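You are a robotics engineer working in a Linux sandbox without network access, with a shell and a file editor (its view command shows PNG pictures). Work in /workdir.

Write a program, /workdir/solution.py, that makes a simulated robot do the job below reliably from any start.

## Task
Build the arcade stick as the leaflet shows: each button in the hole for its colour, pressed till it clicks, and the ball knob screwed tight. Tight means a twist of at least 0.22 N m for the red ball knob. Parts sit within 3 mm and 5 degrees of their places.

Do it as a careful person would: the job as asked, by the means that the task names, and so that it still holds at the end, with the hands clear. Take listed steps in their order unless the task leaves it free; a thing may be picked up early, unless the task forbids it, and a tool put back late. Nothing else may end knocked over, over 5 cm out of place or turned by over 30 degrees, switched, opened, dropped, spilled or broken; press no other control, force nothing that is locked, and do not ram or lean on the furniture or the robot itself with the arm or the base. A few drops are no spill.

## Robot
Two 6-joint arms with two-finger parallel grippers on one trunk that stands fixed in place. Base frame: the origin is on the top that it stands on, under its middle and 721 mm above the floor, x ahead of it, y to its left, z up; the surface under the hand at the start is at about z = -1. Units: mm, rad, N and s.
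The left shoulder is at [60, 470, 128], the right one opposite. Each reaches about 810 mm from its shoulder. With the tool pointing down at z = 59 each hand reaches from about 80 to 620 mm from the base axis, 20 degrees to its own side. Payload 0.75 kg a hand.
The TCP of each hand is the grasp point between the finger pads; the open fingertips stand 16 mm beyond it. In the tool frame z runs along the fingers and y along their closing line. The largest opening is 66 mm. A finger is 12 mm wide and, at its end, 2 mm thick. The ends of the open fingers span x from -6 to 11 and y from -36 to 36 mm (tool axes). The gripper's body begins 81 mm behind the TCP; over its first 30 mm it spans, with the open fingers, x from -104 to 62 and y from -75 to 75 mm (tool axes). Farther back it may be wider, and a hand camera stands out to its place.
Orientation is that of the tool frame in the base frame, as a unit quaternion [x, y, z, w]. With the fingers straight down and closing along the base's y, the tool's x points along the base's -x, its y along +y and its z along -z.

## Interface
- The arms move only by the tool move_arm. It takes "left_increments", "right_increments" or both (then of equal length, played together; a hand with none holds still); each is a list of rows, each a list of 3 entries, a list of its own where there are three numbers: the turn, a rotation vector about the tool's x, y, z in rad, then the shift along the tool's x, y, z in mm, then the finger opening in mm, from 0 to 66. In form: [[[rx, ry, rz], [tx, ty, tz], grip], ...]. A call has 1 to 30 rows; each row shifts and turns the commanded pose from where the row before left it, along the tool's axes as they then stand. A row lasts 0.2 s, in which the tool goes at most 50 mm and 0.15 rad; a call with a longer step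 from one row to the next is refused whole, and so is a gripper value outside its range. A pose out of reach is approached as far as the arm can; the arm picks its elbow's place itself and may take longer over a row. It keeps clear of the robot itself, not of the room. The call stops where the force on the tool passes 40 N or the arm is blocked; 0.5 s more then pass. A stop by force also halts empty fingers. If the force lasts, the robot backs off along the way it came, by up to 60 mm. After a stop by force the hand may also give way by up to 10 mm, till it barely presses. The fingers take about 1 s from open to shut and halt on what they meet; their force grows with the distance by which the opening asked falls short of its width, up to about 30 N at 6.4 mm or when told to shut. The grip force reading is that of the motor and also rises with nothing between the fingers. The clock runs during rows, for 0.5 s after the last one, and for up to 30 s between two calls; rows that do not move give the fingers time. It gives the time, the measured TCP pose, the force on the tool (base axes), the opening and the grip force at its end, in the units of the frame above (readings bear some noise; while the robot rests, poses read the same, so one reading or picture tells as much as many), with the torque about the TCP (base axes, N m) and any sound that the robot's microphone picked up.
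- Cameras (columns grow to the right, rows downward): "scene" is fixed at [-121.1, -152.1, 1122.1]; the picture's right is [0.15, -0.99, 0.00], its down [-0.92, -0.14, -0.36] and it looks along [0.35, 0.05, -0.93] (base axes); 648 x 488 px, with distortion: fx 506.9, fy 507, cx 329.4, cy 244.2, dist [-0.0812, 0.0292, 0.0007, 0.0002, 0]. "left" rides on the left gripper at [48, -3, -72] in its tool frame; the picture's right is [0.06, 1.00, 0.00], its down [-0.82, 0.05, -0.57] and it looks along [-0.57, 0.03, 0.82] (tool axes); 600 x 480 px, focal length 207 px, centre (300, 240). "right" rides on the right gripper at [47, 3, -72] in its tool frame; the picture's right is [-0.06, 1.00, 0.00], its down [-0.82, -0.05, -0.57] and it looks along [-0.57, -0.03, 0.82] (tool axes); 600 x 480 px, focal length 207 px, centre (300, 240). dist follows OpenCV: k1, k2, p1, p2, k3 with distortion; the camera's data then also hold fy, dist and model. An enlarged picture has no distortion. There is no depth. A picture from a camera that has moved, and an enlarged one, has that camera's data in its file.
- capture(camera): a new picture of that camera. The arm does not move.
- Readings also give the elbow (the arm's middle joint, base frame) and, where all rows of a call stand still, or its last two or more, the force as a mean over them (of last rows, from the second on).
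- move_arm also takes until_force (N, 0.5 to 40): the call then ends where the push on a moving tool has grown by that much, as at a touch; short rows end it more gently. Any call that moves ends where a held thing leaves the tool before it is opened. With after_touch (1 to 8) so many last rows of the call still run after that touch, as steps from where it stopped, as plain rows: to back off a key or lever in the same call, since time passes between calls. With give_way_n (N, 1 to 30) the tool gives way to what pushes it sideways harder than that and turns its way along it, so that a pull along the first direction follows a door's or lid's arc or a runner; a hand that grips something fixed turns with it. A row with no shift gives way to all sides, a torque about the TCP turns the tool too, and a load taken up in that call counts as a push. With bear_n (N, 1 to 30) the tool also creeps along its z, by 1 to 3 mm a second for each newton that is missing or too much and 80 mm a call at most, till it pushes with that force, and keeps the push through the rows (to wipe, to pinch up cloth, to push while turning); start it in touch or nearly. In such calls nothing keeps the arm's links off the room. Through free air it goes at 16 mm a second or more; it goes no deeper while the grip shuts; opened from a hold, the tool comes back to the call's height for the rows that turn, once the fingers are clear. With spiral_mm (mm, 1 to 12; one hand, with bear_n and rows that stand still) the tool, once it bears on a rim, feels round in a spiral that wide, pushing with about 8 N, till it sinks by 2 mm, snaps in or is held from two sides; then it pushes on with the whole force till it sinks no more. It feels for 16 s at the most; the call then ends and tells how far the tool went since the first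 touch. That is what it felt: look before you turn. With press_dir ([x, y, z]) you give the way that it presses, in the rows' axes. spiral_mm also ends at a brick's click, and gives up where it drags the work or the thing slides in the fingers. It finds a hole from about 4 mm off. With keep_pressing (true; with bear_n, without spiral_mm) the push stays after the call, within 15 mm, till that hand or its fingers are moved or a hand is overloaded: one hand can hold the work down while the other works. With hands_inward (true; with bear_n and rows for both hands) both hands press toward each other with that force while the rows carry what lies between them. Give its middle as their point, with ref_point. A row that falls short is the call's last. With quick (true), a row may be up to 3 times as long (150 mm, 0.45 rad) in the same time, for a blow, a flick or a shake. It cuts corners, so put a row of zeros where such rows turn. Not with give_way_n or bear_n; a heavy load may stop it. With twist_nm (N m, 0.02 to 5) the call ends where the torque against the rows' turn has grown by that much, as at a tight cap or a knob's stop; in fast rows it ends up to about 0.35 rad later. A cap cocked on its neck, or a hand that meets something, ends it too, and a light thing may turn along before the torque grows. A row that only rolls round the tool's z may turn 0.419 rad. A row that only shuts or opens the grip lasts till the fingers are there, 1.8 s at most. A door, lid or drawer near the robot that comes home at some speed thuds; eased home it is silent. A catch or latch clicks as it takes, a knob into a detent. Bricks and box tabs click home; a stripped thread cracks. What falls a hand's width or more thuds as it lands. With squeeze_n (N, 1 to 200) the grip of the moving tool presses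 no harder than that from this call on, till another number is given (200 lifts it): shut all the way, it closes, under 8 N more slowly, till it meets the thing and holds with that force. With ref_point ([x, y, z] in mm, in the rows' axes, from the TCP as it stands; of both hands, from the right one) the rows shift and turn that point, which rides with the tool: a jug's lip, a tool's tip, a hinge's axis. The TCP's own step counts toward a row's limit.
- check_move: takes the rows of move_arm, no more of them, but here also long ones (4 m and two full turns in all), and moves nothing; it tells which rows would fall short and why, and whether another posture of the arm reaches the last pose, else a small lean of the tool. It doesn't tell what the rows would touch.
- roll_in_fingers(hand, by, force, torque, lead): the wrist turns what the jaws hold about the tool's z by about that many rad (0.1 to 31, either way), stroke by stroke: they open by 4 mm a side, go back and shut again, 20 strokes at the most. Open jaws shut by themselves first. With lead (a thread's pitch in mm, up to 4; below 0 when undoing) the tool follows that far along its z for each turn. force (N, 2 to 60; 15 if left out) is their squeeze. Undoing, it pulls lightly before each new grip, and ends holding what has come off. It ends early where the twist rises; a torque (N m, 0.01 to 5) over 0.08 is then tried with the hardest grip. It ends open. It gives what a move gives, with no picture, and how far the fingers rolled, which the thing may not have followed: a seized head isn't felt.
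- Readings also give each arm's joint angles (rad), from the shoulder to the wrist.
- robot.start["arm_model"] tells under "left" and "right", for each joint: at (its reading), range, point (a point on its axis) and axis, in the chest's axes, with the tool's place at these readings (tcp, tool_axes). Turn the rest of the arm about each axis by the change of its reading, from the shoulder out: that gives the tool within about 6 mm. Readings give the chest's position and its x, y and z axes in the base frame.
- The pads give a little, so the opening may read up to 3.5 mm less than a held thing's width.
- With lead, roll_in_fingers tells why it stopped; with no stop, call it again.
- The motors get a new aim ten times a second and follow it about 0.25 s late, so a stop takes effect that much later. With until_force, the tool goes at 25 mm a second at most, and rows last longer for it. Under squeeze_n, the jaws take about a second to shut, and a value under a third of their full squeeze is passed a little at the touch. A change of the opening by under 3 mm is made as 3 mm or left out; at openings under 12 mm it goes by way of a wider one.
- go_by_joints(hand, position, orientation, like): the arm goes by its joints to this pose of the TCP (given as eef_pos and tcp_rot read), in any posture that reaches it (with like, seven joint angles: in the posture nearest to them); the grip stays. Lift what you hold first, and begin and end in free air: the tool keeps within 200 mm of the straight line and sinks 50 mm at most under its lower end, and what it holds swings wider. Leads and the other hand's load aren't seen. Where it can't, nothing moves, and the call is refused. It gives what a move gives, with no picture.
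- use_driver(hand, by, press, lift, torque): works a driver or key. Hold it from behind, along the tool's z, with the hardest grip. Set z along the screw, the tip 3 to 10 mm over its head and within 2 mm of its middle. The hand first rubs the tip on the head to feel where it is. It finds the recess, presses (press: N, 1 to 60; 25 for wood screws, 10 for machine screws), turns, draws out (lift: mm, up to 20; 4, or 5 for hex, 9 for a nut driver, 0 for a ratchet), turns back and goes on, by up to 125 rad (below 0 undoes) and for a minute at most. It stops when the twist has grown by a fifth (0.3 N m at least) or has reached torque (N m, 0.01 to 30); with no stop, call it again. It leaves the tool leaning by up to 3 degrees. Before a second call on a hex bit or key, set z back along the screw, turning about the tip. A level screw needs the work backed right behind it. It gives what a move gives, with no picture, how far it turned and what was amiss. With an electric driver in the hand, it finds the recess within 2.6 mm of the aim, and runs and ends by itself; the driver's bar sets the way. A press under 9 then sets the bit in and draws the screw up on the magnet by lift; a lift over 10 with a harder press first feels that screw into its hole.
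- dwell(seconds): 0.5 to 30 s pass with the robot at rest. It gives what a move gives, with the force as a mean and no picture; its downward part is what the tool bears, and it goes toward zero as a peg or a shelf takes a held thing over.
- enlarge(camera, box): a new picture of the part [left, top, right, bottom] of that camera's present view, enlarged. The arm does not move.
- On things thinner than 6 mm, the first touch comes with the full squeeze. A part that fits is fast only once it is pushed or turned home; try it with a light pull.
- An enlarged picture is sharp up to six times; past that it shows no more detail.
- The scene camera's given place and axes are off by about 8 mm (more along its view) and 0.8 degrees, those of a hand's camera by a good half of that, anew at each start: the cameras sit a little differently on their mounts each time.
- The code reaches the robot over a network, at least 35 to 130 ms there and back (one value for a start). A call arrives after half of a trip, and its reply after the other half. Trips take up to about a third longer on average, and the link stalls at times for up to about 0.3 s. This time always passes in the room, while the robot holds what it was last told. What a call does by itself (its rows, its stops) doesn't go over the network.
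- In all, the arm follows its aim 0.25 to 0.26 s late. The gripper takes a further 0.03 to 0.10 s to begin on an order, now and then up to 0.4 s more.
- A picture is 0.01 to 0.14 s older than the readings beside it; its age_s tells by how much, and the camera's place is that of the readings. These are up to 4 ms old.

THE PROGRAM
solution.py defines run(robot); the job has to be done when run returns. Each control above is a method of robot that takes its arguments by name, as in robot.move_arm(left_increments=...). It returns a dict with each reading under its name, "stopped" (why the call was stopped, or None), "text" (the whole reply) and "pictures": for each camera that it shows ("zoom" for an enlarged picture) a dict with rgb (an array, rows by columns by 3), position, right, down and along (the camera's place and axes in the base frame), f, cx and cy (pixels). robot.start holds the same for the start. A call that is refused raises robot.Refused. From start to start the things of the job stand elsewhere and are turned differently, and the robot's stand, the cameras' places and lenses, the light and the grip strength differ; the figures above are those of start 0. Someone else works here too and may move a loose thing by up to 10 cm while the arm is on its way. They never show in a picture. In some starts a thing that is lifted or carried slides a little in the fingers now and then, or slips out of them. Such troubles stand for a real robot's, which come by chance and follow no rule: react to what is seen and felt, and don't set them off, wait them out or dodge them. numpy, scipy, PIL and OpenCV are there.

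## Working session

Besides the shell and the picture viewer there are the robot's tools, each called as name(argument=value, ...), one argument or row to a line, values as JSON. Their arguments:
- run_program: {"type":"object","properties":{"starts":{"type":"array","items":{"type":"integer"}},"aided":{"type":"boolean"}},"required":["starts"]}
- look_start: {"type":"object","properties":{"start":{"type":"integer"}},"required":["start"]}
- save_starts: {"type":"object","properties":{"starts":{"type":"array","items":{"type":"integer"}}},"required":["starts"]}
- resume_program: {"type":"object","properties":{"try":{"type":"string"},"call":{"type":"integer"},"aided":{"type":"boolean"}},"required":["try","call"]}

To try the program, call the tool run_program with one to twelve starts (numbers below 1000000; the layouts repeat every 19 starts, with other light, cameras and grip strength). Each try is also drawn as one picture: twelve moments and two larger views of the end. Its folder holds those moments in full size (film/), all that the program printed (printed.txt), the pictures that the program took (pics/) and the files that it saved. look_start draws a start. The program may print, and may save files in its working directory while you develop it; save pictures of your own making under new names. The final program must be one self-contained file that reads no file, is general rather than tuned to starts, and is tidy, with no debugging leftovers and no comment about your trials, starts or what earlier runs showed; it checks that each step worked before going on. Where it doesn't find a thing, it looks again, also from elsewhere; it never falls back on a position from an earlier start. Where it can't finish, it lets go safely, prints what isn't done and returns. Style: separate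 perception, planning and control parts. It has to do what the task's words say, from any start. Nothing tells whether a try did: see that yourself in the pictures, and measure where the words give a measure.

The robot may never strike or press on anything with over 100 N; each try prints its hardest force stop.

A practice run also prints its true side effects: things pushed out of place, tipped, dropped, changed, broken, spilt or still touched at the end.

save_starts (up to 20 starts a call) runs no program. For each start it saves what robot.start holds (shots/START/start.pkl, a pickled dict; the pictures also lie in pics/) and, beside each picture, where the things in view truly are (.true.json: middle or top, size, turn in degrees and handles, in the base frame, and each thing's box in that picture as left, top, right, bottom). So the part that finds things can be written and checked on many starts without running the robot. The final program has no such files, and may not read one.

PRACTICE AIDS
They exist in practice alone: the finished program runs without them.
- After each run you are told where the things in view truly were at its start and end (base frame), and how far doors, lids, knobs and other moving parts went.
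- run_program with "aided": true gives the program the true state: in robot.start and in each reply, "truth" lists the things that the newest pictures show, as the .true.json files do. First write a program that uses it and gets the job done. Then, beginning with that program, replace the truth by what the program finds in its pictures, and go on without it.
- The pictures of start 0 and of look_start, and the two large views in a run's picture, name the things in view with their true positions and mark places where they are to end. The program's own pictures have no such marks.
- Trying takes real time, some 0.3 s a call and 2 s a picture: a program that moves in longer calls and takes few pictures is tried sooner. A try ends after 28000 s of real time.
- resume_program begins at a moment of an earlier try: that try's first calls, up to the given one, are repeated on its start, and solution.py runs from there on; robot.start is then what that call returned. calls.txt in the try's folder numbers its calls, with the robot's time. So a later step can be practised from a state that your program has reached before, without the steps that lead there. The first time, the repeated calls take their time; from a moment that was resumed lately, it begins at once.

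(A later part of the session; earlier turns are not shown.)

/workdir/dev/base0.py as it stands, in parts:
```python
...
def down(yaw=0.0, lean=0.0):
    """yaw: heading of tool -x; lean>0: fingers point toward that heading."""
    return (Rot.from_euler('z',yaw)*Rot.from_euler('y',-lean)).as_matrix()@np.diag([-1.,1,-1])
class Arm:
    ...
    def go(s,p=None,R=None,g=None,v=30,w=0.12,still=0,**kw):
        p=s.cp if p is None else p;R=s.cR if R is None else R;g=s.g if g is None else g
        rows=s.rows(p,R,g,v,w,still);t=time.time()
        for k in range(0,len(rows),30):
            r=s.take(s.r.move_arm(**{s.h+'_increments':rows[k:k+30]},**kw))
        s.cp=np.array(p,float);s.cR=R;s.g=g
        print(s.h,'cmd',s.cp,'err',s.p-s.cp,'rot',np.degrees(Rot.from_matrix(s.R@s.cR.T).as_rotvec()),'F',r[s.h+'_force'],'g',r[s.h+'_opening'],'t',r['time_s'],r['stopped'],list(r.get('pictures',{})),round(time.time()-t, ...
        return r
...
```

View /workdir/dev/t.png

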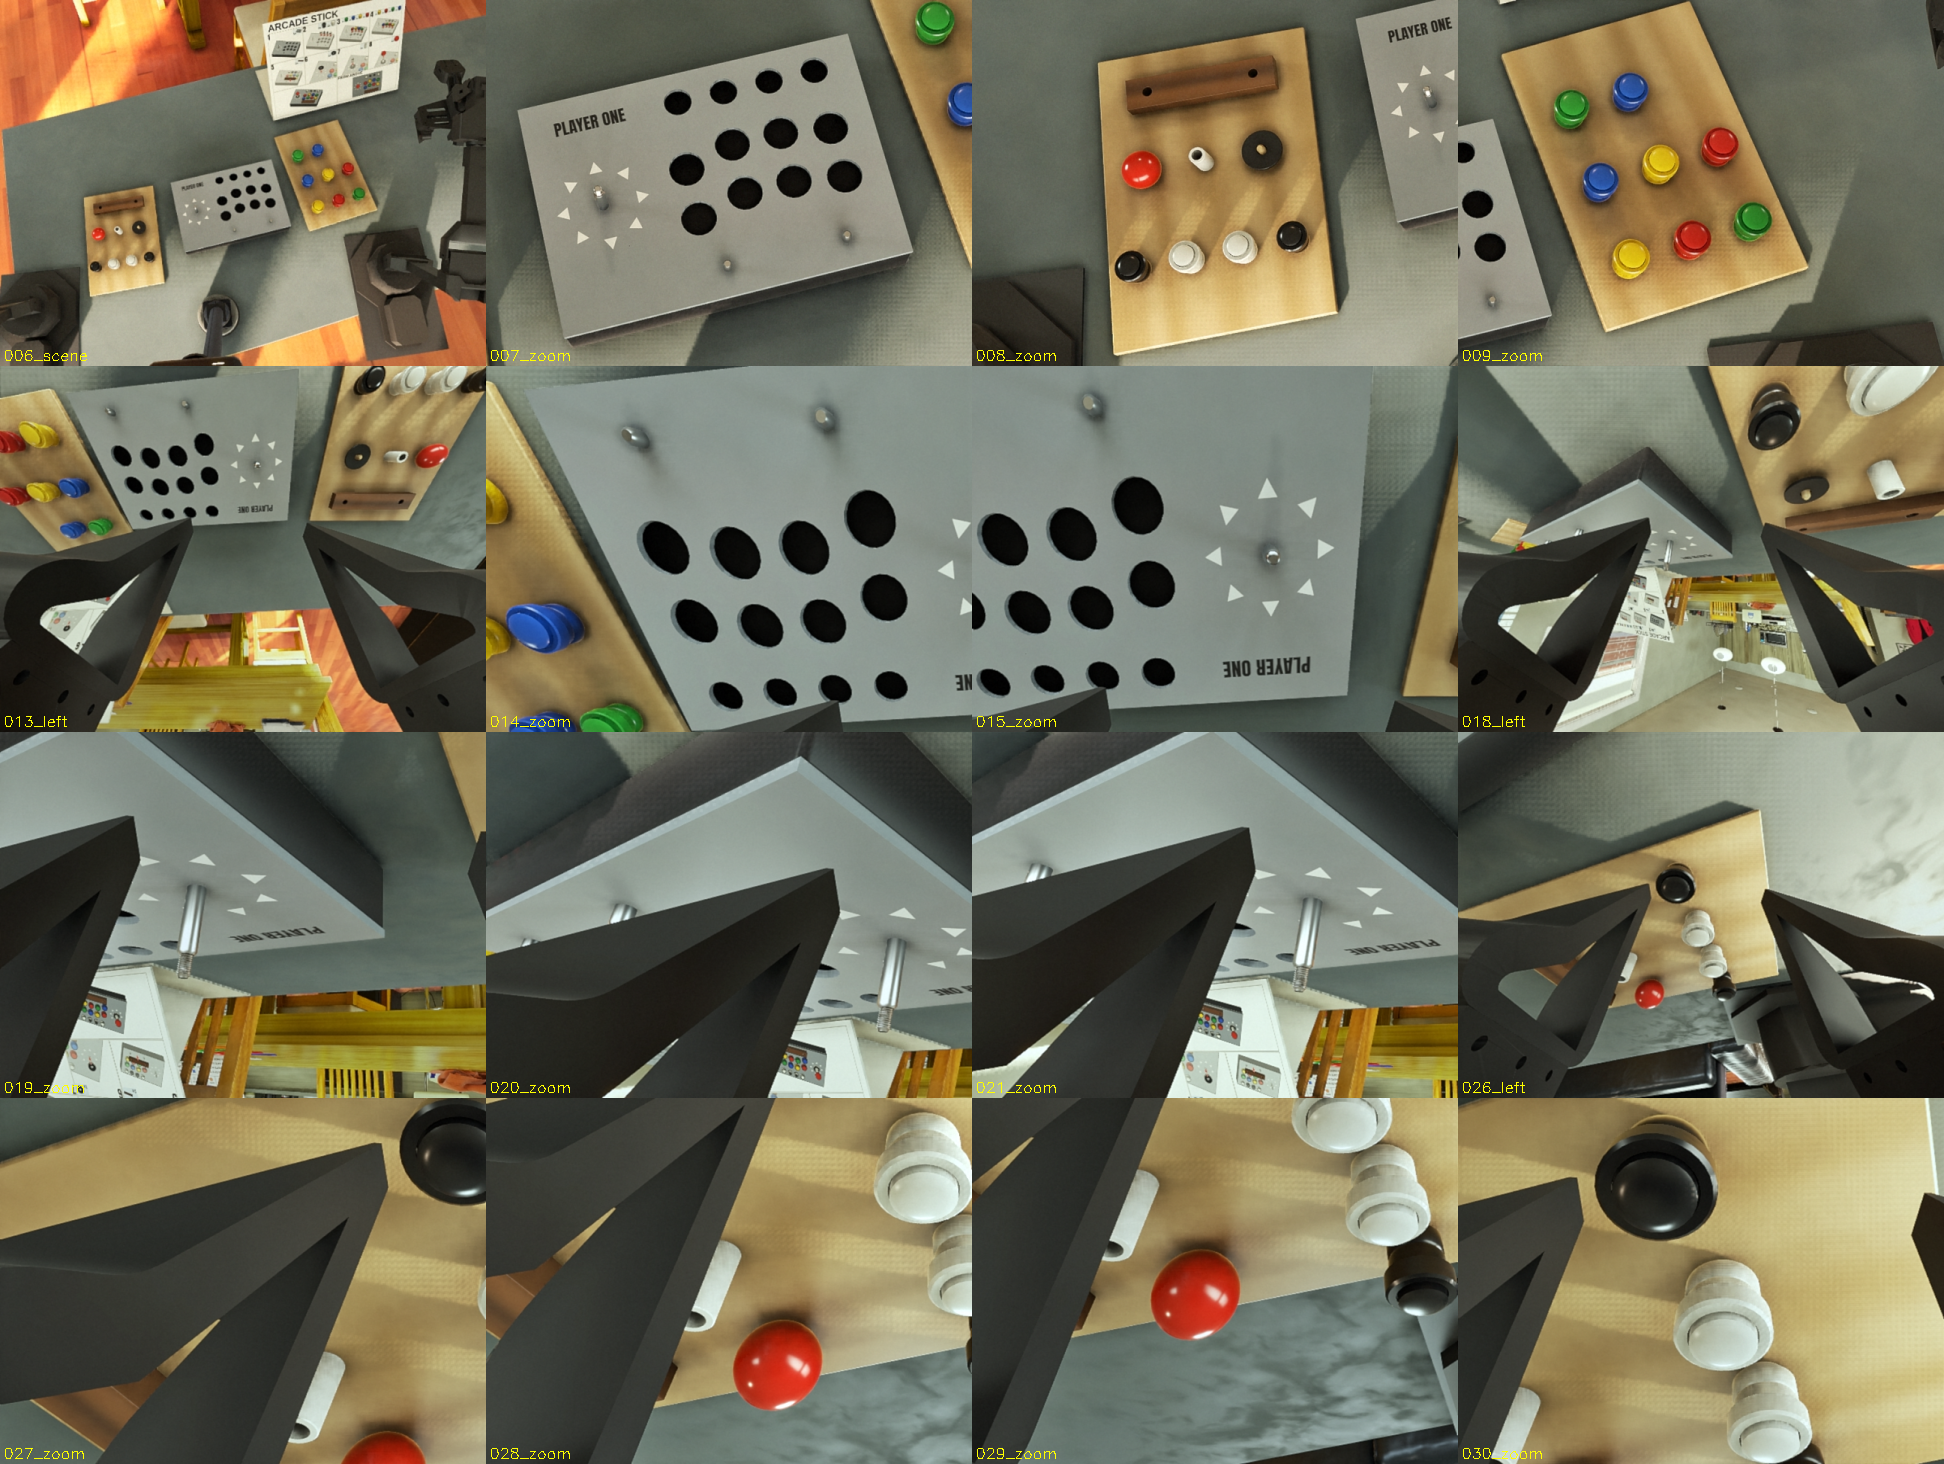

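View /workdir/dev/t2.png

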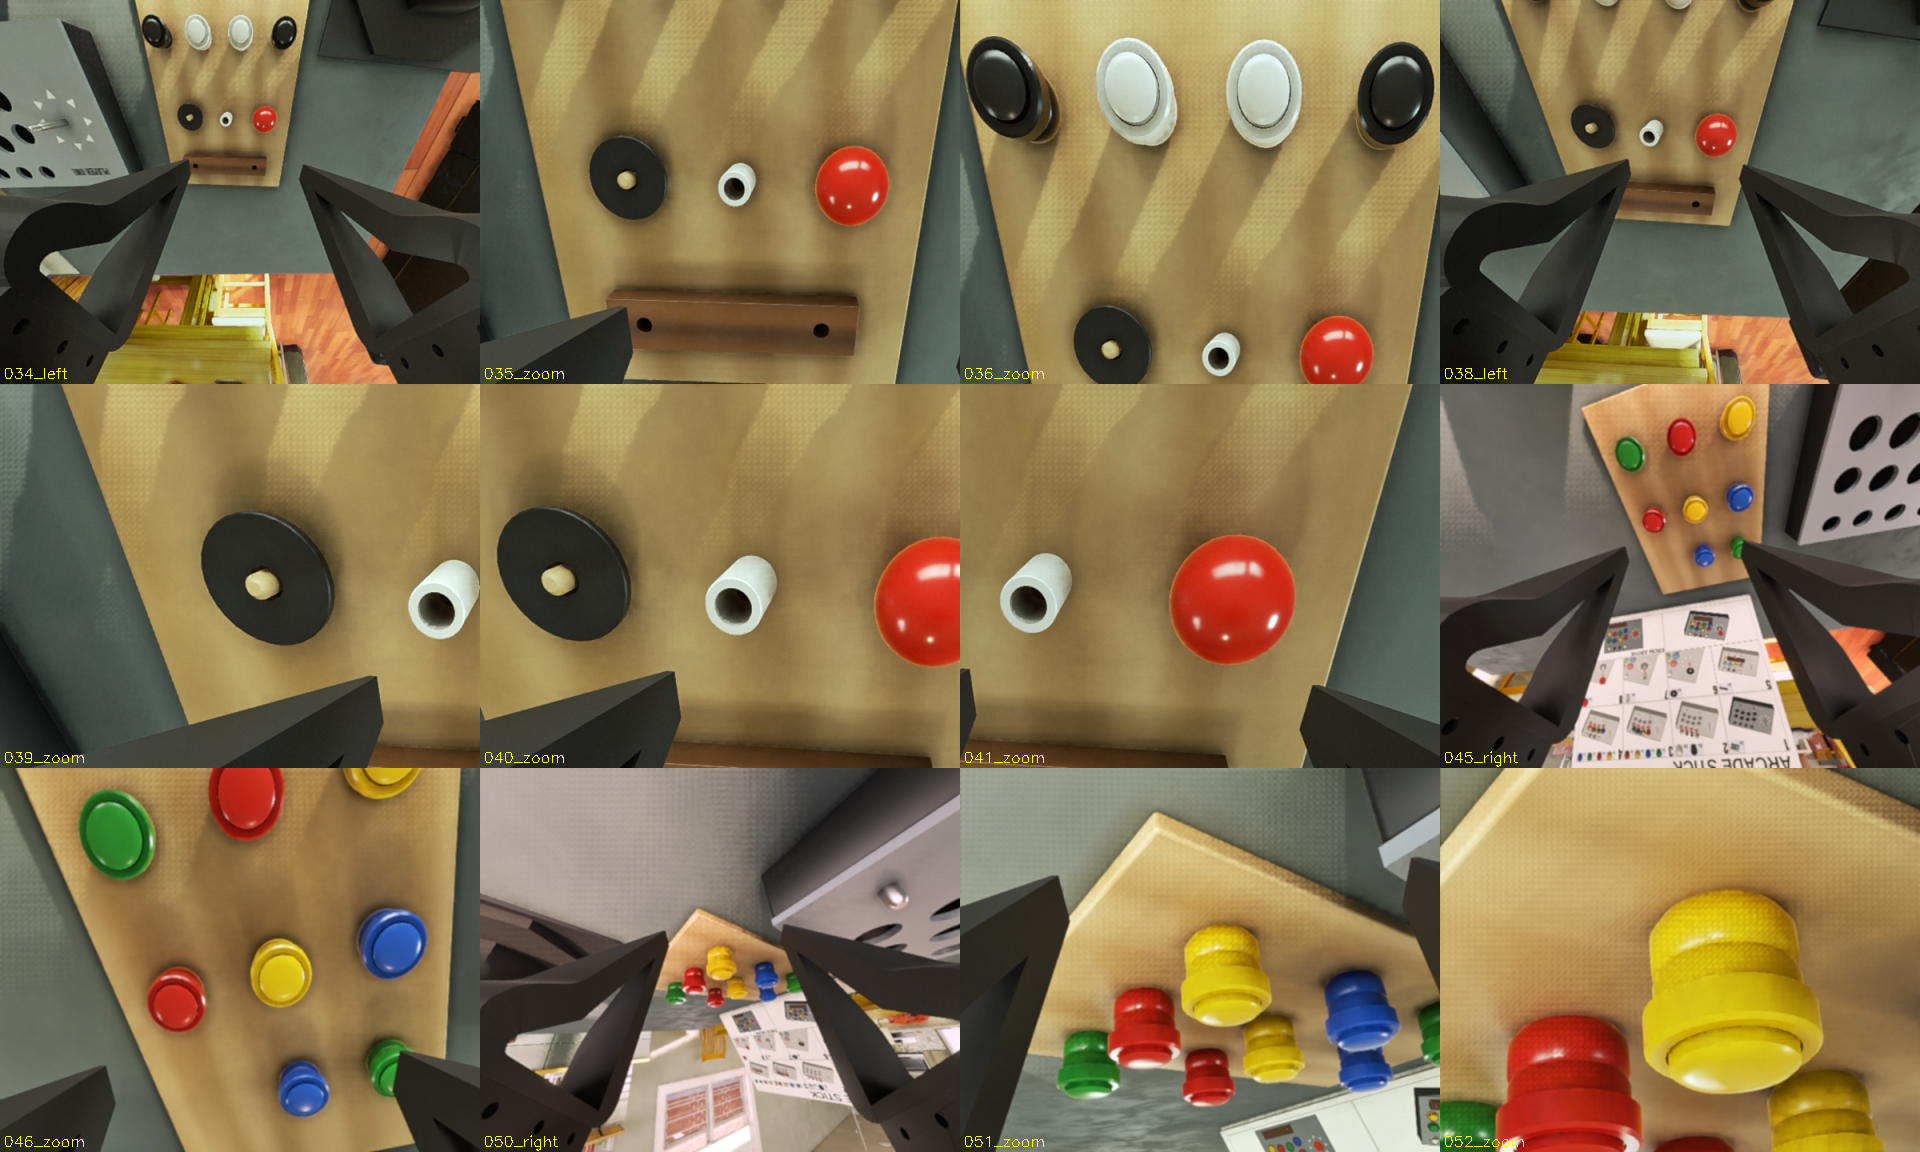

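View /workdir/dev/t3.png

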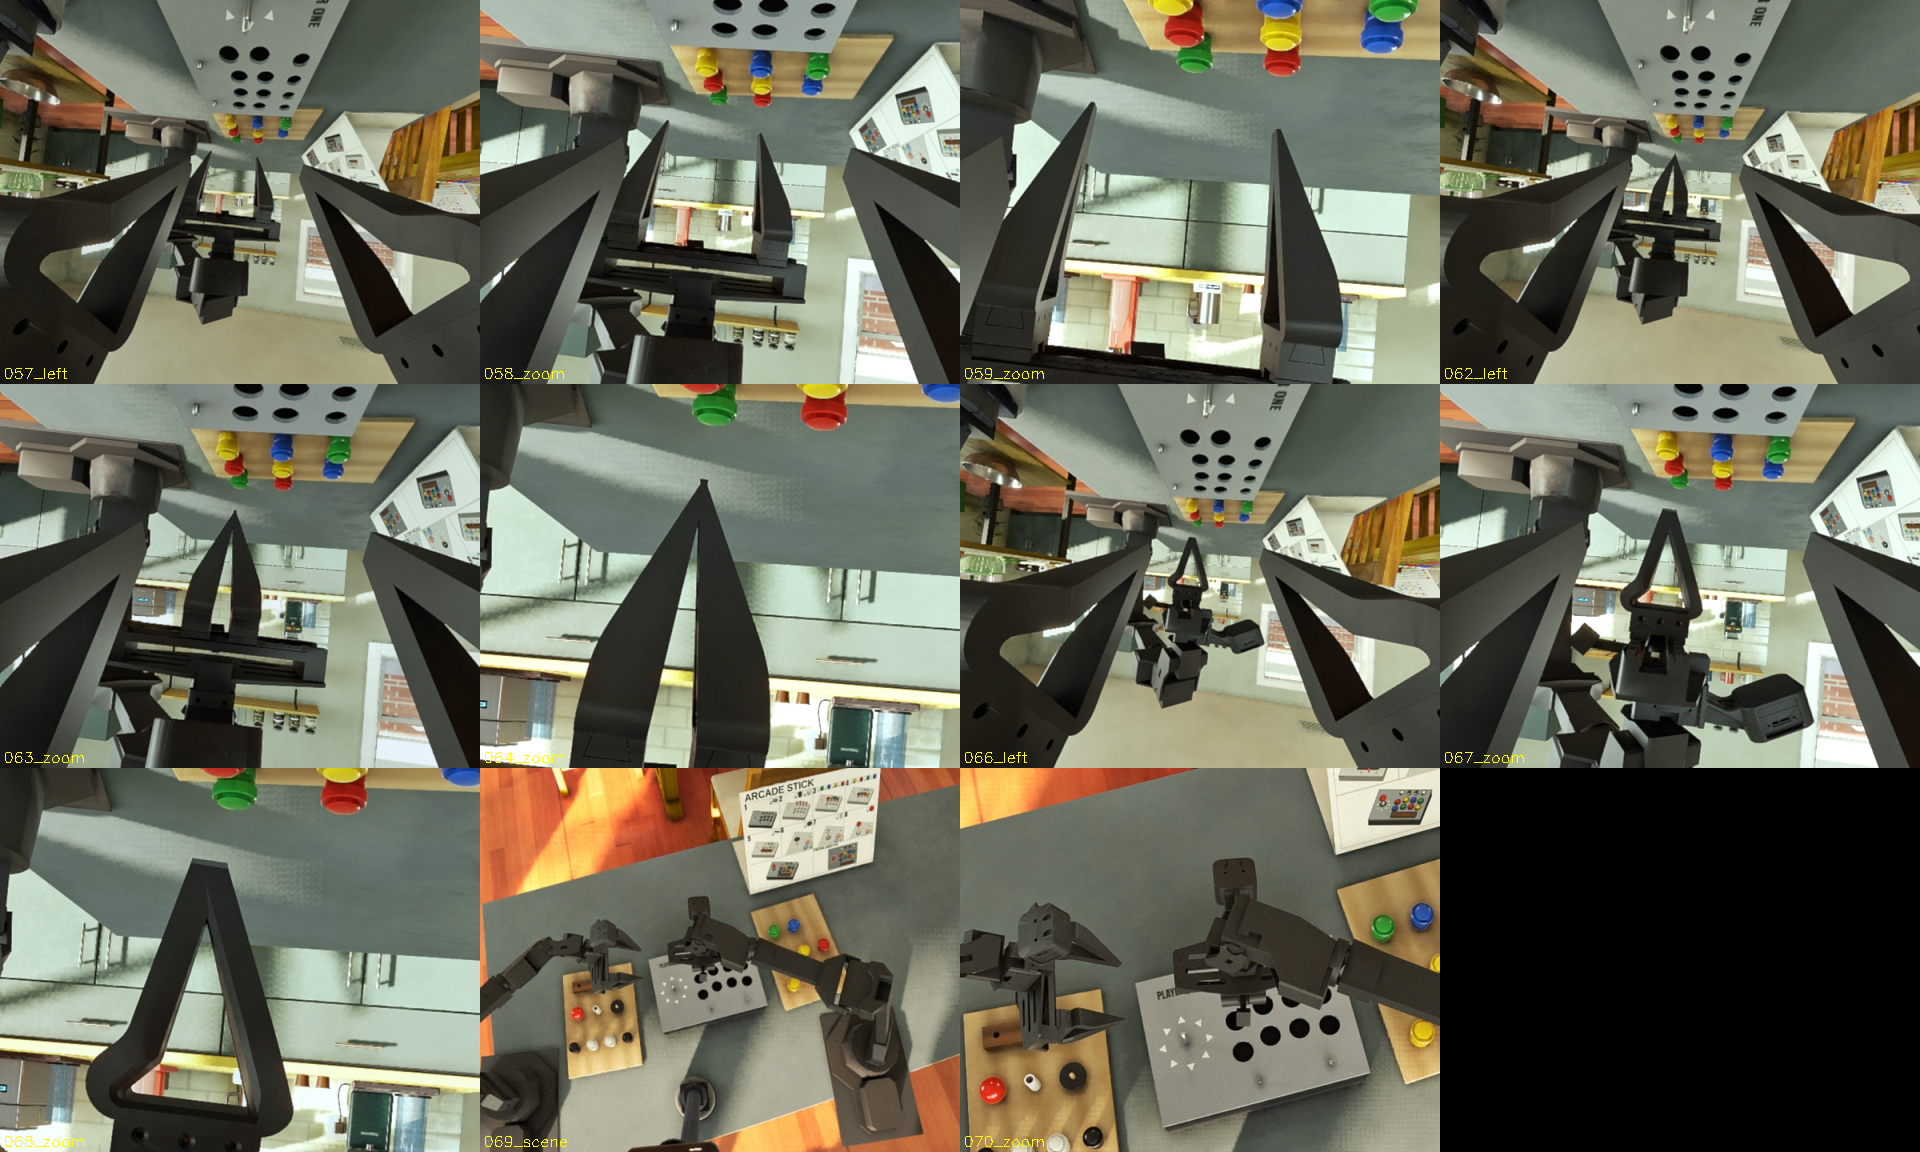

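```bash
cd /workdir; cat > dev/kin0.py <<'EOF'
import numpy as np, pickle
from scipy.spatial.transform import Rotation as Rot
import cv2
np.set_printoptions(precision=2,suppress=True,linewidth=200)
def rot(v): return cv2.Rodrigues(np.asarray(v,float))[0]
def rv(R): return Rot.from_matrix(R).as_rotvec()
class Kin:
    def __init__(s,m,chest):
        k=[0,1,3,4,5,6]
        s.at=np.array(m['at'])[k];s.pt=np.array(m['point'])[k]+chest;s.ax=np.array(m['axis'])[k];s.ax/=np.linalg.norm(s.ax,axis=1)[:,None]
        s.p=np.array(m['tcp'])+chest;s.R=Rot.from_matrix(np.array(m['tool_axes']).T).as_matrix();s.k=k
    def fk(s,q):
        R=np.eye(3);t=np.zeros(3);A=[];P=[]
        for i in range(6):
            A.append(R@s.ax[i]);P.append(R@s.pt[i]+t)
            Ri=rot(s.ax[i]*(q[i]-s.at[i]));t=t+R@(s.pt[i]-Ri@s.pt[i]);R=R@Ri
        p=R@s.p+t;A=np.array(A);P=np.array(P)
        return p,R@s.R,np.vstack([np.cross(A,p-P).T,A.T])
    def ik(s,p,R,q):
        q=q.copy()
        for _ in range(30):
            pp,RR,J=s.fk(q);e=np.r_[p-pp,rv(R@RR.T)];q+=np.linalg.solve(J,e)
        return q
if __name__=='__main__':
    C=pickle.load(open('runs/004_start3/log.pkl','rb'))
    st=C[0][2]
    for h in ('right','left'):
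        K=Kin(st['arm_model'][h],np.array([0,0,128.]))
        print(st['arm_model'][h]['tool_axes'],Rot.from_quat(st[h+'_tcp_rot']).as_matrix().round(4).tolist())
        cp,cR=K.p.copy(),K.R.copy()
        for n,kw,r in C:
            if h+'_increments' in kw:
                for row in kw[h+'_increments']: cp=cp+cR@row[1];cR=cR@rot(row[0])
                q=np.array(r[h+'_joint angles'])[K.k];p,R,J=K.fk(q)
                qc=K.ik(cp,cR,q)
                tau=J.T@np.r_[np.array(r[h+'_force'])/1000,r[h+'_torque']]
                print(p-r[h+'_eef_pos'],np.degrees(rv(R@Rot.from_quat(r[h+'_tcp_rot']).as_matrix().T)),'qc-q',(qc-q)*1000,'tau',tau)
EOF
python3 dev/kin0.py
```

```text
[[-0.9999, 0.0006, 0.0111], [0.0004, 1.0, -0.0096], [-0.0111, -0.0096, -0.9999]] [[-0.9999, 0.002, -0.01], [0.002, 1.0, -0.008], [0.01, -0.008, -0.9999]]
[-0.28 -0.14  0.1 ] [ 0.02 -0.02  0.09] qc-q [ -6.23 -13.55 -10.57   6.23   2.81  -4.18] tau [ 0.07  1.14  1.04  0.04 -0.32 -0.03]
[-0.36  0.05 -0.06] [0.02 0.19 0.03] qc-q [ 12.26  13.49 -18.91 -12.06  -7.56   9.23] tau [-0.01  0.46  2.03 -0.01  1.05  0.03]
[ 0.37 -0.02 -0.1 ] [-0.01 -0.04 -0.05] qc-q [ 6.58 16.43  3.51  0.46 -2.02  4.26] tau [-0.02 -0.41 -1.24  0.01 -0.19 -0.03]
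[-0.39  0.2  -0.42] [-0.02  0.    0.05] qc-q [ -2.98  13.57 -12.14  -2.83  -5.61  -1.24] tau [0.11 0.65 2.08 0.03 1.06 0.01]
[ 0.06 -0.3   0.11] [ 0.02  0.01 -0.11] qc-q [ -1.09  16.71 -17.07   4.25  -1.55   1.54] tau [ 0.01  0.28  2.11  0.04  1.34 -0.  ]
[0.07 0.44 0.1 ] [-0.   -0.04 -0.01] qc-q [ 2.12 12.8  11.66  0.38 -9.9  -2.16] tau [-0.21 -0.49 -0.75 -0.33  0.11  0.01]
[ 0.3  -0.26 -0.1 ] [-0.05  0.04 -0.14] qc-q [ -9.05  -9.95 -16.01  12.84   8.78 -10.49] tau [0.26 0.78 1.16 0.19 0.03 0.03]
[-0.08 -0.34 -0.48] [-0.03  0.    0.04] qc-q [ -1.18  11.8  -15.44   4.85   5.75  -7.34] tau [-0.45  1.02  2.79 -0.17  1.74  0.03]
[ 0.08 -0.25 -0.37] [-0.   -0.05  0.01] qc-q [ -1.18   8.8  -11.44   4.85   3.75  -2.34] tau [0.17 0.5  1.86 0.09 1.29 0.01]
[-0.26  0.23  0.43] [0.19 0.07 0.  ] qc-q [-3.63  9.08 -9.86  3.93  1.58  3.06] tau [0.06 0.87 2.54 0.11 1.64 0.02]
[[-1.0, 0.0012, 0.0063], [0.0013, 0.9999, 0.0135], [-0.0063, 0.0135, -0.9999]] [[-1.0, 0.0021, -0.008], [0.0019, 0.9999, 0.014], [0.008, 0.014, -0.9999]]
[0.32 0.06 0.41] [-0.24 -0.01  0.02] qc-q [ 0.66 -2.13 -0.5   1.32 11.35  1.45] tau [ 0.    0.19 -1.68  0.04 -1.28 -0.04]
[ 0.07 -0.23 -0.05] [-0.01 -0.03 -0.03] qc-q [ 25.03  14.01 -18.   -18.43  -0.35  20.24] tau [0.28 0.29 1.58 0.21 0.89 0.03]
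[-0.03  0.27 -0.08] [0.03 0.07 0.1 ] qc-q [  28.19  244.77 -429.86   -1.49  192.77   27.82] tau [ 0.51  0.31  0.53  0.24  0.69 -0.04]
[-0.04  0.19 -0.53] [0.08 0.06 0.02] qc-q [-10.61  96.31 -90.72   2.7  -22.24  -8.89] tau [ 0.4   0.07 -1.65 -0.31 -0.98 -0.  ]
[-0.22  0.33 -0.33] [ 0.07 -0.05 -0.04] qc-q [  -9.03  126.54 -109.12   14.29   -6.29  -19.12] tau [ 0.36 -0.47 -0.49 -0.01 -0.06 -0.  ]
[ 0.16  0.23 -0.42] [ 0.06  0.05 -0.02] qc-q [  13.22  128.11 -127.76   11.22   17.48   21.28] tau [ 0.29  0.39  1.99  0.14  1.02 -0.02]
[0.27 0.18 0.44] [ 0.06 -0.02  0.08] qc-q [  19.22   93.82 -101.93    7.9     1.07   24.06] tau [-0.12 -0.06 -1.91 -0.1  -1.25 -0.05]
[-0.22 -0.04  0.01] [ 0.05 -0.01  0.02] qc-q [  21.03  119.84 -104.01    8.69    7.11   18.48] tau [ 0.31 -0.74 -0.71  0.16 -0.02  0.02]
[ 0.1   0.16 -0.46] [ 0.14  0.1  -0.05] qc-q [  23.65   95.05 -111.98    4.24    4.74   18.74] tau [ 0.12  1.11  0.78  0.1  -0.32  0.03]
[-0.3  -0.39  0.21] [-0.13  0.03 -0.03] qc-q [ 78.95  74.93 -59.86  -7.35  -8.52  82.99] tau [ 0.1  -0.09 -1.69  0.05 -1.15 -0.  ]
[ 0.34 -0.42  0.52] [-0.18 -0.02  0.06] qc-q [ 85.57 105.25 -68.04  -9.41  -9.66  85.76] tau [-0.03 -0.69 -0.5  -0.03  0.19 -0.01]
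[ 0.02 -0.22  0.04] [ 0.07  0.   -0.05] qc-q [  54.12  113.36 -109.41   -5.52   14.68   56.16] tau [-0.23  0.17  1.5  -0.11  0.82 -0.01]
[-0.58 -0.3  -0.42] [-0.    0.04 -0.  ] qc-q [ 65.03  98.74 -85.97 -24.32 -48.13  57.05] tau [ 0.75  0.45  1.51 -0.25  0.68 -0.02]
```

```bash
cd /workdir; cat > dev/v0.py <<'EOF'
import numpy as np, cv2, json
from scipy.spatial.transform import Rotation as Rot
np.set_printoptions(precision=2,suppress=True,linewidth=200)
def load(p):
    j=json.load(open(p+'.json'));j['rgb']=cv2.imread(p+'.png')[...,::-1].copy()
    for k in('position','right','down','along'): j[k]=np.array(j[k])
    return j
def ortho(p,c,yaw,w,h,res):
    u,v=np.meshgrid((np.arange(int(w/res))+.5)*res-w/2,h/2-(np.arange(int(h/res))+.5)*res)
    X=np.stack([c[0]+u*np.cos(yaw)-v*np.sin(yaw),c[1]+u*np.sin(yaw)+v*np.cos(yaw),0*u+c[2]],-1)-p['position']
    z=X@p['along'];return cv2.remap(p['rgb'],(p['cx']+p['f']*(X@p['right'])/z).astype('f4'),(p['cy']+p['f']*(X@p['down'])/z).astype('f4'),cv2.INTER_LINEAR)
EOF
cat > dev/a.py <<'EOF'
from v0 import *
for n in ('006_scene','007_zoom','013_left','014_zoom','015_zoom'): print(open(f'../runs/004_start3/pics/{n}.json').read())
import pickle
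for n,kw,r in pickle.load(open('../runs/004_start3/log.pkl','rb'))[:14]:
    if n=='enlarge': print(kw)
p=load('../runs/004_start3/pics/007_zoom')
src=np.float32([[32,110],[362,34],[426,251],[82,338]])/0.75
g=cv2.cvtColor(p['rgb'],cv2.COLOR_RGB2GRAY)
src=cv2.cornerSubPix(g,src.reshape(-1,1,2).copy(),(4,4),(-1,-1),(3,40,0.01)).reshape(-1,2);print(src)
H=cv2.getPerspectiveTransform(src,np.float32([[0,0],[290,0],[290,200],[0,200]])*3+30)
w=cv2.warpPerspective(p['rgb'],H,(930,660));cv2.imwrite('t.png',w[...,::-1])
g=cv2.cvtColor(w,cv2.COLOR_RGB2GRAY)
for m in (g<60,g>165):
    n,l,st,c=cv2.connectedComponentsWithStats(m.astype('u1'))
    for i in range(1,n):
        if st[i,4]>100: print(((c[i]-30)/3-[145,100])*[1,-1],st[i,2:4]/3,st[i,4]/9)
EOF
cd dev; python3 a.py
```

```text
{"position": [-83.3, -49.0, 1139.7], "right": [-0.1167, -0.9932, 0.0], "down": [-0.9246, 0.1086, -0.3651], "along": [0.3626, -0.0426, -0.931], "f": 562.3, "cx": 329.4, "cy": 244.2, "fy": 562.4, "dist": [-0.0812, 0.0292, 0.0007, 0.0002, 0], "model": "radial", "age_s": 0.106}
{"position": [-83.3, -49.0, 1139.7], "right": [-0.1167, -0.9932, 0.0], "down": [-0.9246, 0.1086, -0.3651], "along": [0.3626, -0.0426, -0.931], "f": 1839.7, "cx": 376.5, "cy": 148.8, "age_s": 0.122}
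{"position": [250.9, 12.1, 321.8], "right": [-0.0591, 0.9983, -0.0084], "down": [0.8138, 0.053, 0.5786], "along": [0.578, 0.0274, -0.8156], "f": 206.6, "cx": 300.0, "cy": 240.0, "age_s": 0.122}
{"position": [250.9, 12.0, 321.8], "right": [-0.0592, 0.9982, -0.0088], "down": [0.8137, 0.0534, 0.5788], "along": [0.5782, 0.0271, -0.8155], "f": 516.6, "cx": 595.0, "cy": 542.5, "age_s": 0.105}
{"position": [250.9, 12.0, 321.9], "right": [-0.0593, 0.9982, -0.0092], "down": [0.8135, 0.0537, 0.579], "along": [0.5784, 0.0268, -0.8153], "f": 516.6, "cx": 325.0, "cy": 525.0, "age_s": 0.121}
{'camera': 'scene', 'box': [215, 199, 412, 347]}
{'camera': 'scene', 'box': [58, 236, 274, 398]}
{'camera': 'scene', 'box': [346, 160, 562, 323]}
{'camera': 'left', 'box': [62, 23, 302, 215]}
{'camera': 'left', 'box': [170, 30, 410, 222]}
[[ 41.39 146.67]
 [481.6   44.38]
 [569.37 335.46]
 [105.77 451.44]]
[  7.26 102.09] [24.33  4.67] 48.44444444444444
[-55.79 101.92] [100.     4.33] 174.0
[100.98 101.42] [19.    2.33] 18.11111111111111
[-12.16  73.39] [23. 21.] 370.44444444444446
[27.77 73.33] [22.67 21.  ] 369.0
[67.74 73.32] [22.67 21.  ] 369.22222222222223
[107.7  73.3] [22.67 21.  ] 366.44444444444446
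[-115.59   75.62] [ 5.33 11.33] 30.11111111111111
[-109.83   73.63] [ 4.33 11.33] 19.555555555555557
[-102.85   74.44] [ 5.33 11.33] 35.55555555555556
[-96.61  75.27] [ 4.67 11.33] 24.666666666666668
[-90.94  74.46] [ 4.33 11.33] 29.555555555555557
[-84.19  75.02] [ 5.33 11.33] 37.111111111111114
[-73.98  74.56] [ 5.   11.33] 34.22222222222222
[-67.02  74.48] [ 5.33 11.33] 42.44444444444444
[-61.06  74.5 ] [ 4.33 11.33] 26.77777777777778
[-148.24   25.99] [ 8.   91.33] 350.3333333333333
[146.5   54.79] [ 2.33 11.67] 11.333333333333334
[146.85  44.32] [ 3.   12.33] 16.666666666666668
[23.64 25.78] [29.   27.33] 605.1111111111111
[65.62 25.74] [29. 27.] 603.3333333333334
[107.66  19.74] [28.67 27.  ] 603.8888888888889
[-18.38  13.91] [29.   27.33] 609.4444444444445
[ 23.54 -17.92] [28.67 27.33] 611.4444444444445
[ 65.59 -17.95] [28.67 27.67] 613.5555555555555
[107.65 -23.93] [28.67 27.67] 614.3333333333334
[146.85 -27.43] [ 3.33 29.33] 51.22222222222222
[-18.53 -29.8 ] [28.67 27.33] 617.6666666666666
[  24.46 -104.6 ] [284.67   9.33] 1775.888888888889
[-92.32  32.99] [11. 10.] 59.77777777777778
[-115.23   23.69] [10.67 10.67] 59.111111111111114
[-69.53  23.62] [10.33 10.33] 58.44444444444444
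[-93.99  12.08] [6. 5.] 19.88888888888889
[-124.69    0.99] [10. 11.] 60.77777777777778
[-60.25   0.92] [10.   10.67] 60.666666666666664
[-115.46  -21.69] [10.33 10.33] 58.44444444444444
[-69.73 -21.65] [10.67 10.33] 57.55555555555556
[-92.5  -31.05] [10.67 10.  ] 58.22222222222222
[  4.53 -99.35] [290.     1.67] 333.1111111111111
```

View /workdir/dev/t.png

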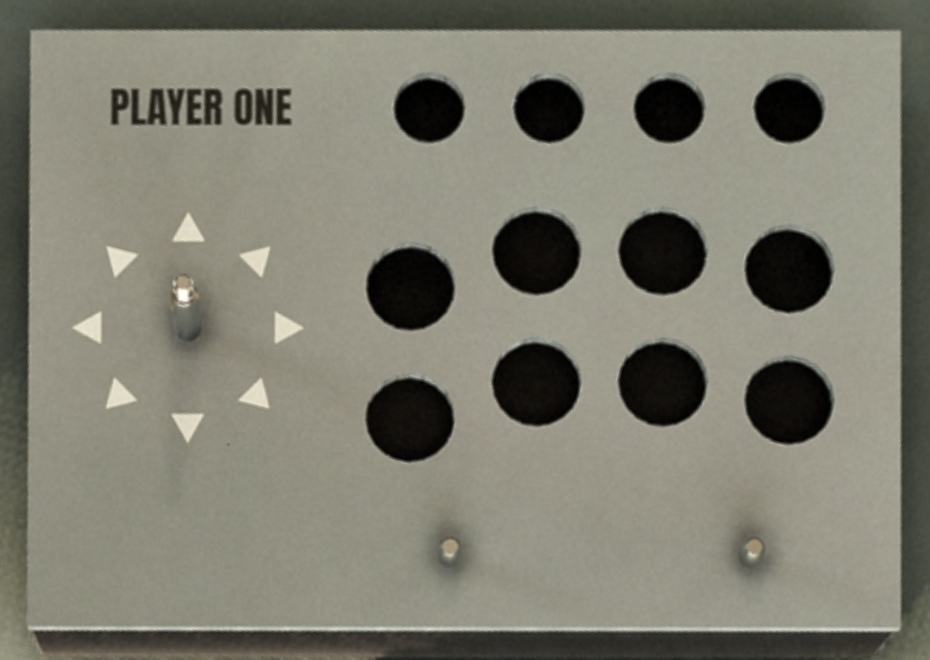

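```bash
cd /workdir; python3 - <<'EOF'
k=open('dev/kin0.py').read().split("if __name__")[0]
open('solution.py','w').write(open('dev/base0.py').read()+k+'''
rad=np.radians
def main(robot):
    rng=np.random.default_rng(1)
    A={h:Arm(robot,h) for h in ('left','right')}
    K={h:Kin(robot.start['arm_model'][h],np.array([0,0,128.])) for h in A}
    c=np.array([t for t in robot.start['truth'] if 'case' in t['name']][0]['centre'])
    for h in A: A[h].cp,A[h].cR=K[h].p.copy(),K[h].R.copy()
    A['left'].go([220,300,280],down());A['right'].go([220,-300,280],down())
    for h,sg in (('left',1),('right',-1)):
        a,k=A[h],K[h];q=k.at.copy();n=0
        sh=np.array([60,470*sg,128])
        while n<24:
            yaw=rad(rng.uniform(-110,40))*sg;lean=rad(rng.uniform(-25,30));z=rng.uniform(130,280)
            R=down(yaw,lean)@rot([rad(rng.uniform(-15,15)),0,0])
            d=R@np.array([-0.17,0,1]);cam=np.r_[c[:2]+rng.uniform(-40,40,2),36]-d*(z+72-36)/-d[2]
            p=cam-R@[48,0,-72]
            if np.linalg.norm(p-R[:,2]*200-sh)>585 or p[2]<125: continue
            q=k.ik(p,R,k.at);n+=1
            if abs(q[4])>2.1 or abs(q[5])>2.9: n-=1;continue
            a.go(p,R);robot.capture(camera=h)
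        p=np.array([c[0]-10,c[1]+70*sg,150]);R=down(rad(-50*sg))
        a.go(p,R);q=k.ik(p,R,k.at);dirs=np.ones(6)
        for i in range(60):
            dirs=np.where(((i+np.array([0,3,6,1,4,2]))//np.array([7,12,13,8,9,6]))%2,1,-1)
            q=q+dirs*np.array([2,4,4,3,3,4])*1e-3
            p,R,_=k.fk(q);a.go(p,R);robot.capture(camera=h)
        a.go([220,300*sg,280],down())
''')
EOF
```

```text
(no output)
```

run_program(
  starts=[3,0],
  aided=true,
)

```text
start 3: the program ran to its end; ended at 223 s after 342 calls; force stops 0; side effects: none; picture: runs/005_start3/film.png
truly, at the start (base frame, mm): arcade stick case middle [285.0, -60.0, 43.0], turned -82.0 degrees; wrist rest middle [327.0, 250.0, 12.0], turned -86.0 degrees; dust washer middle [256.0, 195.0, 13.0], turned -86.0 degrees; shaft sleeve middle [252.0, 249.0, 19.0], turned -86.0 degrees; small white button middle [164.0, 214.0, 21.0], turned -86.0 degrees; small black button middle [157.0, 310.0, 21.0], turned -86.0 degrees; small black button middle [167.0, 166.0, 21.0], turned -86.0 degrees; small white button middle [161.0, 262.0, 21.0], turned -86.0 degrees; large red button middle [358.0, -408.0, 21.0], turned -79.0 degrees; large yellow button middle [255.0, -301.0, 21.0], turned -79.0 degrees; large blue button middle [426.0, -332.0, 21.0], turned -79.0 degrees; large green button middle [278.0, -423.0, 21.0], turned -79.0 degrees; large blue button middle [334.0, -286.0, 21.0], turned -79.0 degrees; large green button middle [414.0, -271.0, 21.0], turned -79.0 degrees; large red button middle [266.0, -362.0, 21.0], turned -79.0 degrees; large yellow button middle [346.0, -347.0, 21.0], turned -79.0 degrees
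truly, at the end (base frame, mm): arcade stick case middle [285.0, -60.0, 43.0], turned -82.0 degrees; wrist rest middle [327.0, 250.0, 12.0], turned -86.0 degrees; dust washer middle [256.0, 195.0, 13.0], turned -86.0 degrees; shaft sleeve middle [252.0, 249.0, 19.0], turned -86.0 degrees; small white button middle [164.0, 214.0, 21.0], turned -86.0 degrees; small black button middle [157.0, 310.0, 21.0], turned -86.0 degrees; small black button middle [167.0, 166.0, 21.0], turned -86.0 degrees; small white button middle [161.0, 262.0, 21.0], turned -86.0 degrees; large red button middle [358.0, -408.0, 21.0], turned -79.0 degrees; large yellow button middle [255.0, -301.0, 21.0], turned -79.0 degrees; large blue button middle [426.0, -332.0, 21.0], turned -79.0 degrees; large green button middle [278.0, -423.0, 21.0], turned -79.0 degrees; large blue button middle [334.0, -286.0, 21.0], turned -79.0 degrees; large green button middle [414.0, -271.0, 21.0], turned -79.0 degrees; large red button middle [266.0, -362.0, 21.0], turned -79.0 degrees; large yellow button middle [346.0, -347.0, 21.0], turned -79.0 degrees
] 0.56
right cmd [ 276.46 -132.48  144.89] err [1.84 1.88 5.51] rot [ 0.78 -1.23  0.09] F [0.6, 0.9, 2.2] g 65.9 t 206.9 None [] 0.47
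right cmd [ 275.77 -133.96  142.14] err [1.43 2.46 5.66] rot [ 0.77 -1.29  0.32] F [0.7, 1.3, 2.6] g 65.9 t 207.7 None [] 0.5
right cmd [ 275.07 -135.46  139.41] err [0.93 2.16 4.79] rot [ 0.6  -1.29  0.19] F [0.5, 1.9, 2.5] g 65.9 t 208.5 None [] 0.49
right cmd [ 274.3  -137.03  139.88] err [1.4  2.93 3.92] rot [ 0.72 -1.11  0.21] F [0.6, 0.7, 2.2] g 65.9 t 209.3 None [] 0.46
right cmd [ 274.71 -136.78  142.62] err [0.49 1.18 1.38] rot [ 0.03 -0.89  0.03] F [-0.6, -0.7, -0.2] g 65.9 t 210.1 None [] 0.5
right cmd [ 276.09 -137.18  145.37] err [-0.39  0.58 -1.47] rot [-0.32 -0.44 -0.12] F [0.4, 1.5, 0.9] g 65.9 t 210.9 None [] 0.5
right cmd [ 277.47 -137.6   148.12] err [-1.07 -0.3  -4.12] rot [-0.67  0.02 -0.28] F [-2.8, -2.3, -2.8] g 65.9 t 211.7 None [] 0.49
right cmd [ 277.5  -137.17  150.88] err [-0.9  -1.23 -6.98] rot [-0.92  0.26 -0.3 ] F [-1.2, -2.1, -2.7] g 65.9 t 212.5 None [] 0.48
right cmd [ 278.17 -135.75  153.65] err [ 0.43 -1.55 -7.45] rot [-1.22  0.17 -0.53] F [-1.0, -3.4, -3.4] g 65.9 t 213.3 None [] 0.48
right cmd [ 278.82 -134.34  156.43] err [ -0.42  -2.16 -10.33] rot [-1.46  0.5  -0.45] F [0.5, -0.3, -2.5] g 65.9 t 214.1 None [] 0.47
right cmd [ 279.46 -132.95  159.24] err [ -0.76  -3.05 -13.14] rot [-1.75  0.92 -0.22] F [0.0, -0.8, -3.3] g 65.9 t 214.9 None [] 0.49
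right cmd [ 280.08 -131.57  162.08] err [ -0.18  -2.13 -12.98] rot [-1.9   0.78 -0.15] F [0.1, -1.5, -4.4] g 65.9 t 215.7 None [] 0.55
right cmd [ 280.68 -130.2   164.94] err [  0.72  -1.5  -11.34] rot [-1.29  0.36 -0.06] F [1.3, 0.6, -1.8] g 65.9 t 216.6 None [] 0.56
right cmd [ 280.27 -128.22  167.81] err [ -0.07  -1.98 -12.21] rot [-1.72  0.65  0.09] F [0.8, 0.5, -2.4] g 65.9 t 217.4 None [] 0.51
right cmd [ 281.23 -127.15  170.69] err [ -0.33  -1.85 -13.09] rot [-1.99  0.63  0.05] F [-0.1, -1.2, -4.1] g 65.9 t 218.2 None [] 0.51
right cmd [ 282.36 -125.8   170.33] err [ -1.46  -1.6  -11.73] rot [-1.97  0.57  0.22] F [-1.5, -1.4, -2.8] g 65.9 t 219.0 None [] 0.5
right cmd [ 283.5  -124.45  169.96] err [ -1.3   -1.95 -10.76] rot [-1.68  0.52 -0.01] F [0.3, -0.1, -2.1] g 65.9 t 219.8 None [] 0.47
right cmd [ 282.93 -125.78  167.04] err [-0.13  0.08 -7.64] rot [-0.93 -0.07  0.07] F [1.7, 2.8, 0.4] g 65.9 t 220.7 None [] 0.5
right cmd [ 220. -300.  280.] err [ 0.7  2.7 -1. ] rot [ 0.23 -0.69  0.57] F [1.9, 2.6, 3.2] g 65.9 t 222.9 None [] 1.37

start 0: the program ran to its end; ended at 226 s after 342 calls; force stops 0; side effects: none; picture: runs/005_start0/film.png
truly, at the start (base frame, mm): arcade stick case middle [302.0, 5.0, 43.0], turned -71.0 degrees; wrist rest middle [321.0, 312.0, 14.0], turned -79.0 degrees; dust washer middle [260.0, 252.0, 15.0], turned -79.0 degrees; shaft sleeve middle [250.0, 304.0, 21.0], turned -79.0 degrees; small white button middle [172.0, 260.0, 22.0], turned -79.0 degrees; small black button middle [154.0, 350.0, 22.0], turned -79.0 degrees; small black button middle [180.0, 216.0, 22.0], turned -79.0 degrees; small white button middle [163.0, 305.0, 22.0], turned -79.0 degrees; large red button middle [344.0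, -356.0, 22.0], turned -79.0 degrees; large yellow button middle [250.0, -251.0, 22.0], turned -79.0 degrees; large blue button middle [404.0, -283.0, 22.0], turned -79.0 degrees; large green button middle [273.0, -370.0, 22.0], turned -79.0 degrees; large blue button middle [321.0, -237.0, 22.0], turned -79.0 degrees; large green button middle [392.0, -223.0, 22.0], turned -79.0 degrees; large red button middle [261.0, -310.0, 22.0], turned -79.0 degrees; large yellow button middle [333.0, -296.0, 22.0], turned -79.0 degrees
truly, at the end (base frame, mm): arcade stick case middle [302.0, 5.0, 43.0], turned -71.0 degrees; wrist rest middle [321.0, 312.0, 14.0], turned -79.0 degrees; dust washer middle [260.0, 252.0, 15.0], turned -79.0 degrees; shaft sleeve middle [250.0, 304.0, 21.0], turned -79.0 degrees; small white button middle [172.0, 260.0, 22.0], turned -79.0 degrees; small black button middle [154.0, 350.0, 22.0], turned -79.0 degrees; small black button middle [180.0, 216.0, 22.0], turned -79.0 degrees; small white button middle [163.0, 305.0, 22.0], turned -79.0 degrees; large red button middle [344.0, -356.0, 22.0], turned -79.0 degrees; large yellow button middle [250.0, -251.0, 22.0], turned -79.0 degrees; large blue button middle [404.0, -283.0, 22.0], turned -79.0 degrees; large green button middle [273.0, -370.0, 22.0], turned -79.0 degrees; large blue button middle [321.0, -237.0, 22.0], turned -79.0 degrees; large green button middle [392.0, -223.0, 22.0], turned -79.0 degrees; large red button middle [261.0, -310.0, 22.0], turned -79.0 degrees; large yellow button middle [333.0, -296.0, 22.0], turned -79.0 degrees
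0.99  0.28] F [-0.6, -0.9, 0.6] g 66.0 t 208.9 None [] 0.5
right cmd [293.88 -67.18 144.57] err [1.32 1.58 7.83] rot [ 0.52 -0.93  0.39] F [-0.3, 0.0, 1.6] g 66.0 t 209.7 None [] 0.55
right cmd [293.42 -68.65 141.53] err [0.58 0.65 7.07] rot [ 0.69 -0.77  0.5 ] F [0.6, 1.4, 2.3] g 66.0 t 210.5 None [] 0.55
right cmd [292.95 -70.13 138.52] err [0.85 1.13 7.58] rot [ 0.69 -1.07  0.36] F [0.9, 1.7, 2.3] g 66.0 t 211.3 None [] 0.52
right cmd [292.42 -71.69 139.23] err [0.68 0.69 5.47] rot [ 0.21 -0.66  0.47] F [-1.2, -1.9, -0.3] g 66.0 t 212.2 None [] 0.53
right cmd [292.86 -71.58 142.25] err [0.04 0.28 2.45] rot [-0.17 -0.57  0.37] F [1.9, 3.3, 2.0] g 66.0 t 213.0 None [] 0.53
right cmd [294.32 -72.09 145.29] err [ 0.38 -0.51 -0.39] rot [-0.28 -0.13  0.23] F [-2.3, -2.8, -1.7] g 66.0 t 213.8 None [] 0.52
right cmd [295.77 -72.63 148.32] err [-1.07 -0.17 -1.92] rot [-0.59  0.21  0.1 ] F [-3.9, -5.4, -2.7] g 66.0 t 214.6 None [] 0.54
right cmd [295.62 -72.25 151.36] err [ 0.38 -1.25 -4.26] rot [-0.97  0.15 -0.01] F [-2.2, -5.0, -2.8] g 66.0 t 215.5 None [] 0.53
right cmd [296.06 -70.85 154.4 ] err [ 0.04 -2.65 -7.2 ] rot [-1.53  0.56 -0.02] F [-1.3, -2.6, -2.6] g 66.0 t 216.3 None [] 0.53
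right cmd [296.48 -69.46 157.46] err [ 1.22 -1.84 -8.06] rot [-1.49  0.5   0.03] F [1.9, 2.2, -0.4] g 66.0 t 217.1 None [] 0.57
right cmd [296.89 -68.09 160.55] err [ 1.31 -1.41 -9.65] rot [-1.66  0.6   0.12] F [-0.5, -2.4, -4.5] g 66.0 t 217.9 None [] 0.5
right cmd [297.28 -66.73 163.66] err [  1.02  -2.37 -12.56] rot [-2.02  0.85  0.22] F [-0.4, 2.0, -2.4] g 66.0 t 218.8 None [] 0.51
right cmd [297.66 -65.4  166.8 ] err [  1.14  -2.1  -13.7 ] rot [-2.4   0.85  0.3 ] F [-0.9, -1.0, -2.8] g 66.0 t 219.6 None [] 0.51
right cmd [296.99 -63.48 169.93] err [  1.61  -1.72 -13.43] rot [-2.18  0.78  0.34] F [0.2, 0.3, -2.3] g 66.0 t 220.4 None [] 0.55
right cmd [297.93 -62.54 173.08] err [  0.47  -1.56 -14.28] rot [-2.3   0.68  0.29] F [0.1, 0.0, -3.1] g 66.0 t 221.2 None [] 0.55
right cmd [299.05 -61.3  172.48] err [ -0.45  -1.7  -12.68] rot [-2.29  0.61  0.49] F [-1.2, -1.7, -3.5] g 66.0 t 222.1 None [] 0.5
right cmd [300.17 -60.06 171.87] err [ -0.57  -1.84 -10.27] rot [-2.16  0.34  0.29] F [-1.5, -1.7, -2.3] g 66.0 t 222.9 None [] 0.57
right cmd [299.82 -61.36 168.68] err [ 0.08 -0.24 -6.98] rot [-1.42  0.13  0.2 ] F [-1.7, -2.6, -4.1] g 66.0 t 223.7 None [] 0.52
right cmd [ 220. -300.  280.] err [3.7 3.2 1.6] rot [ 0.   -0.23  0.57] F [3.1, 3.8, 3.3] g 66.0 t 226.3 None [] 1.61
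```

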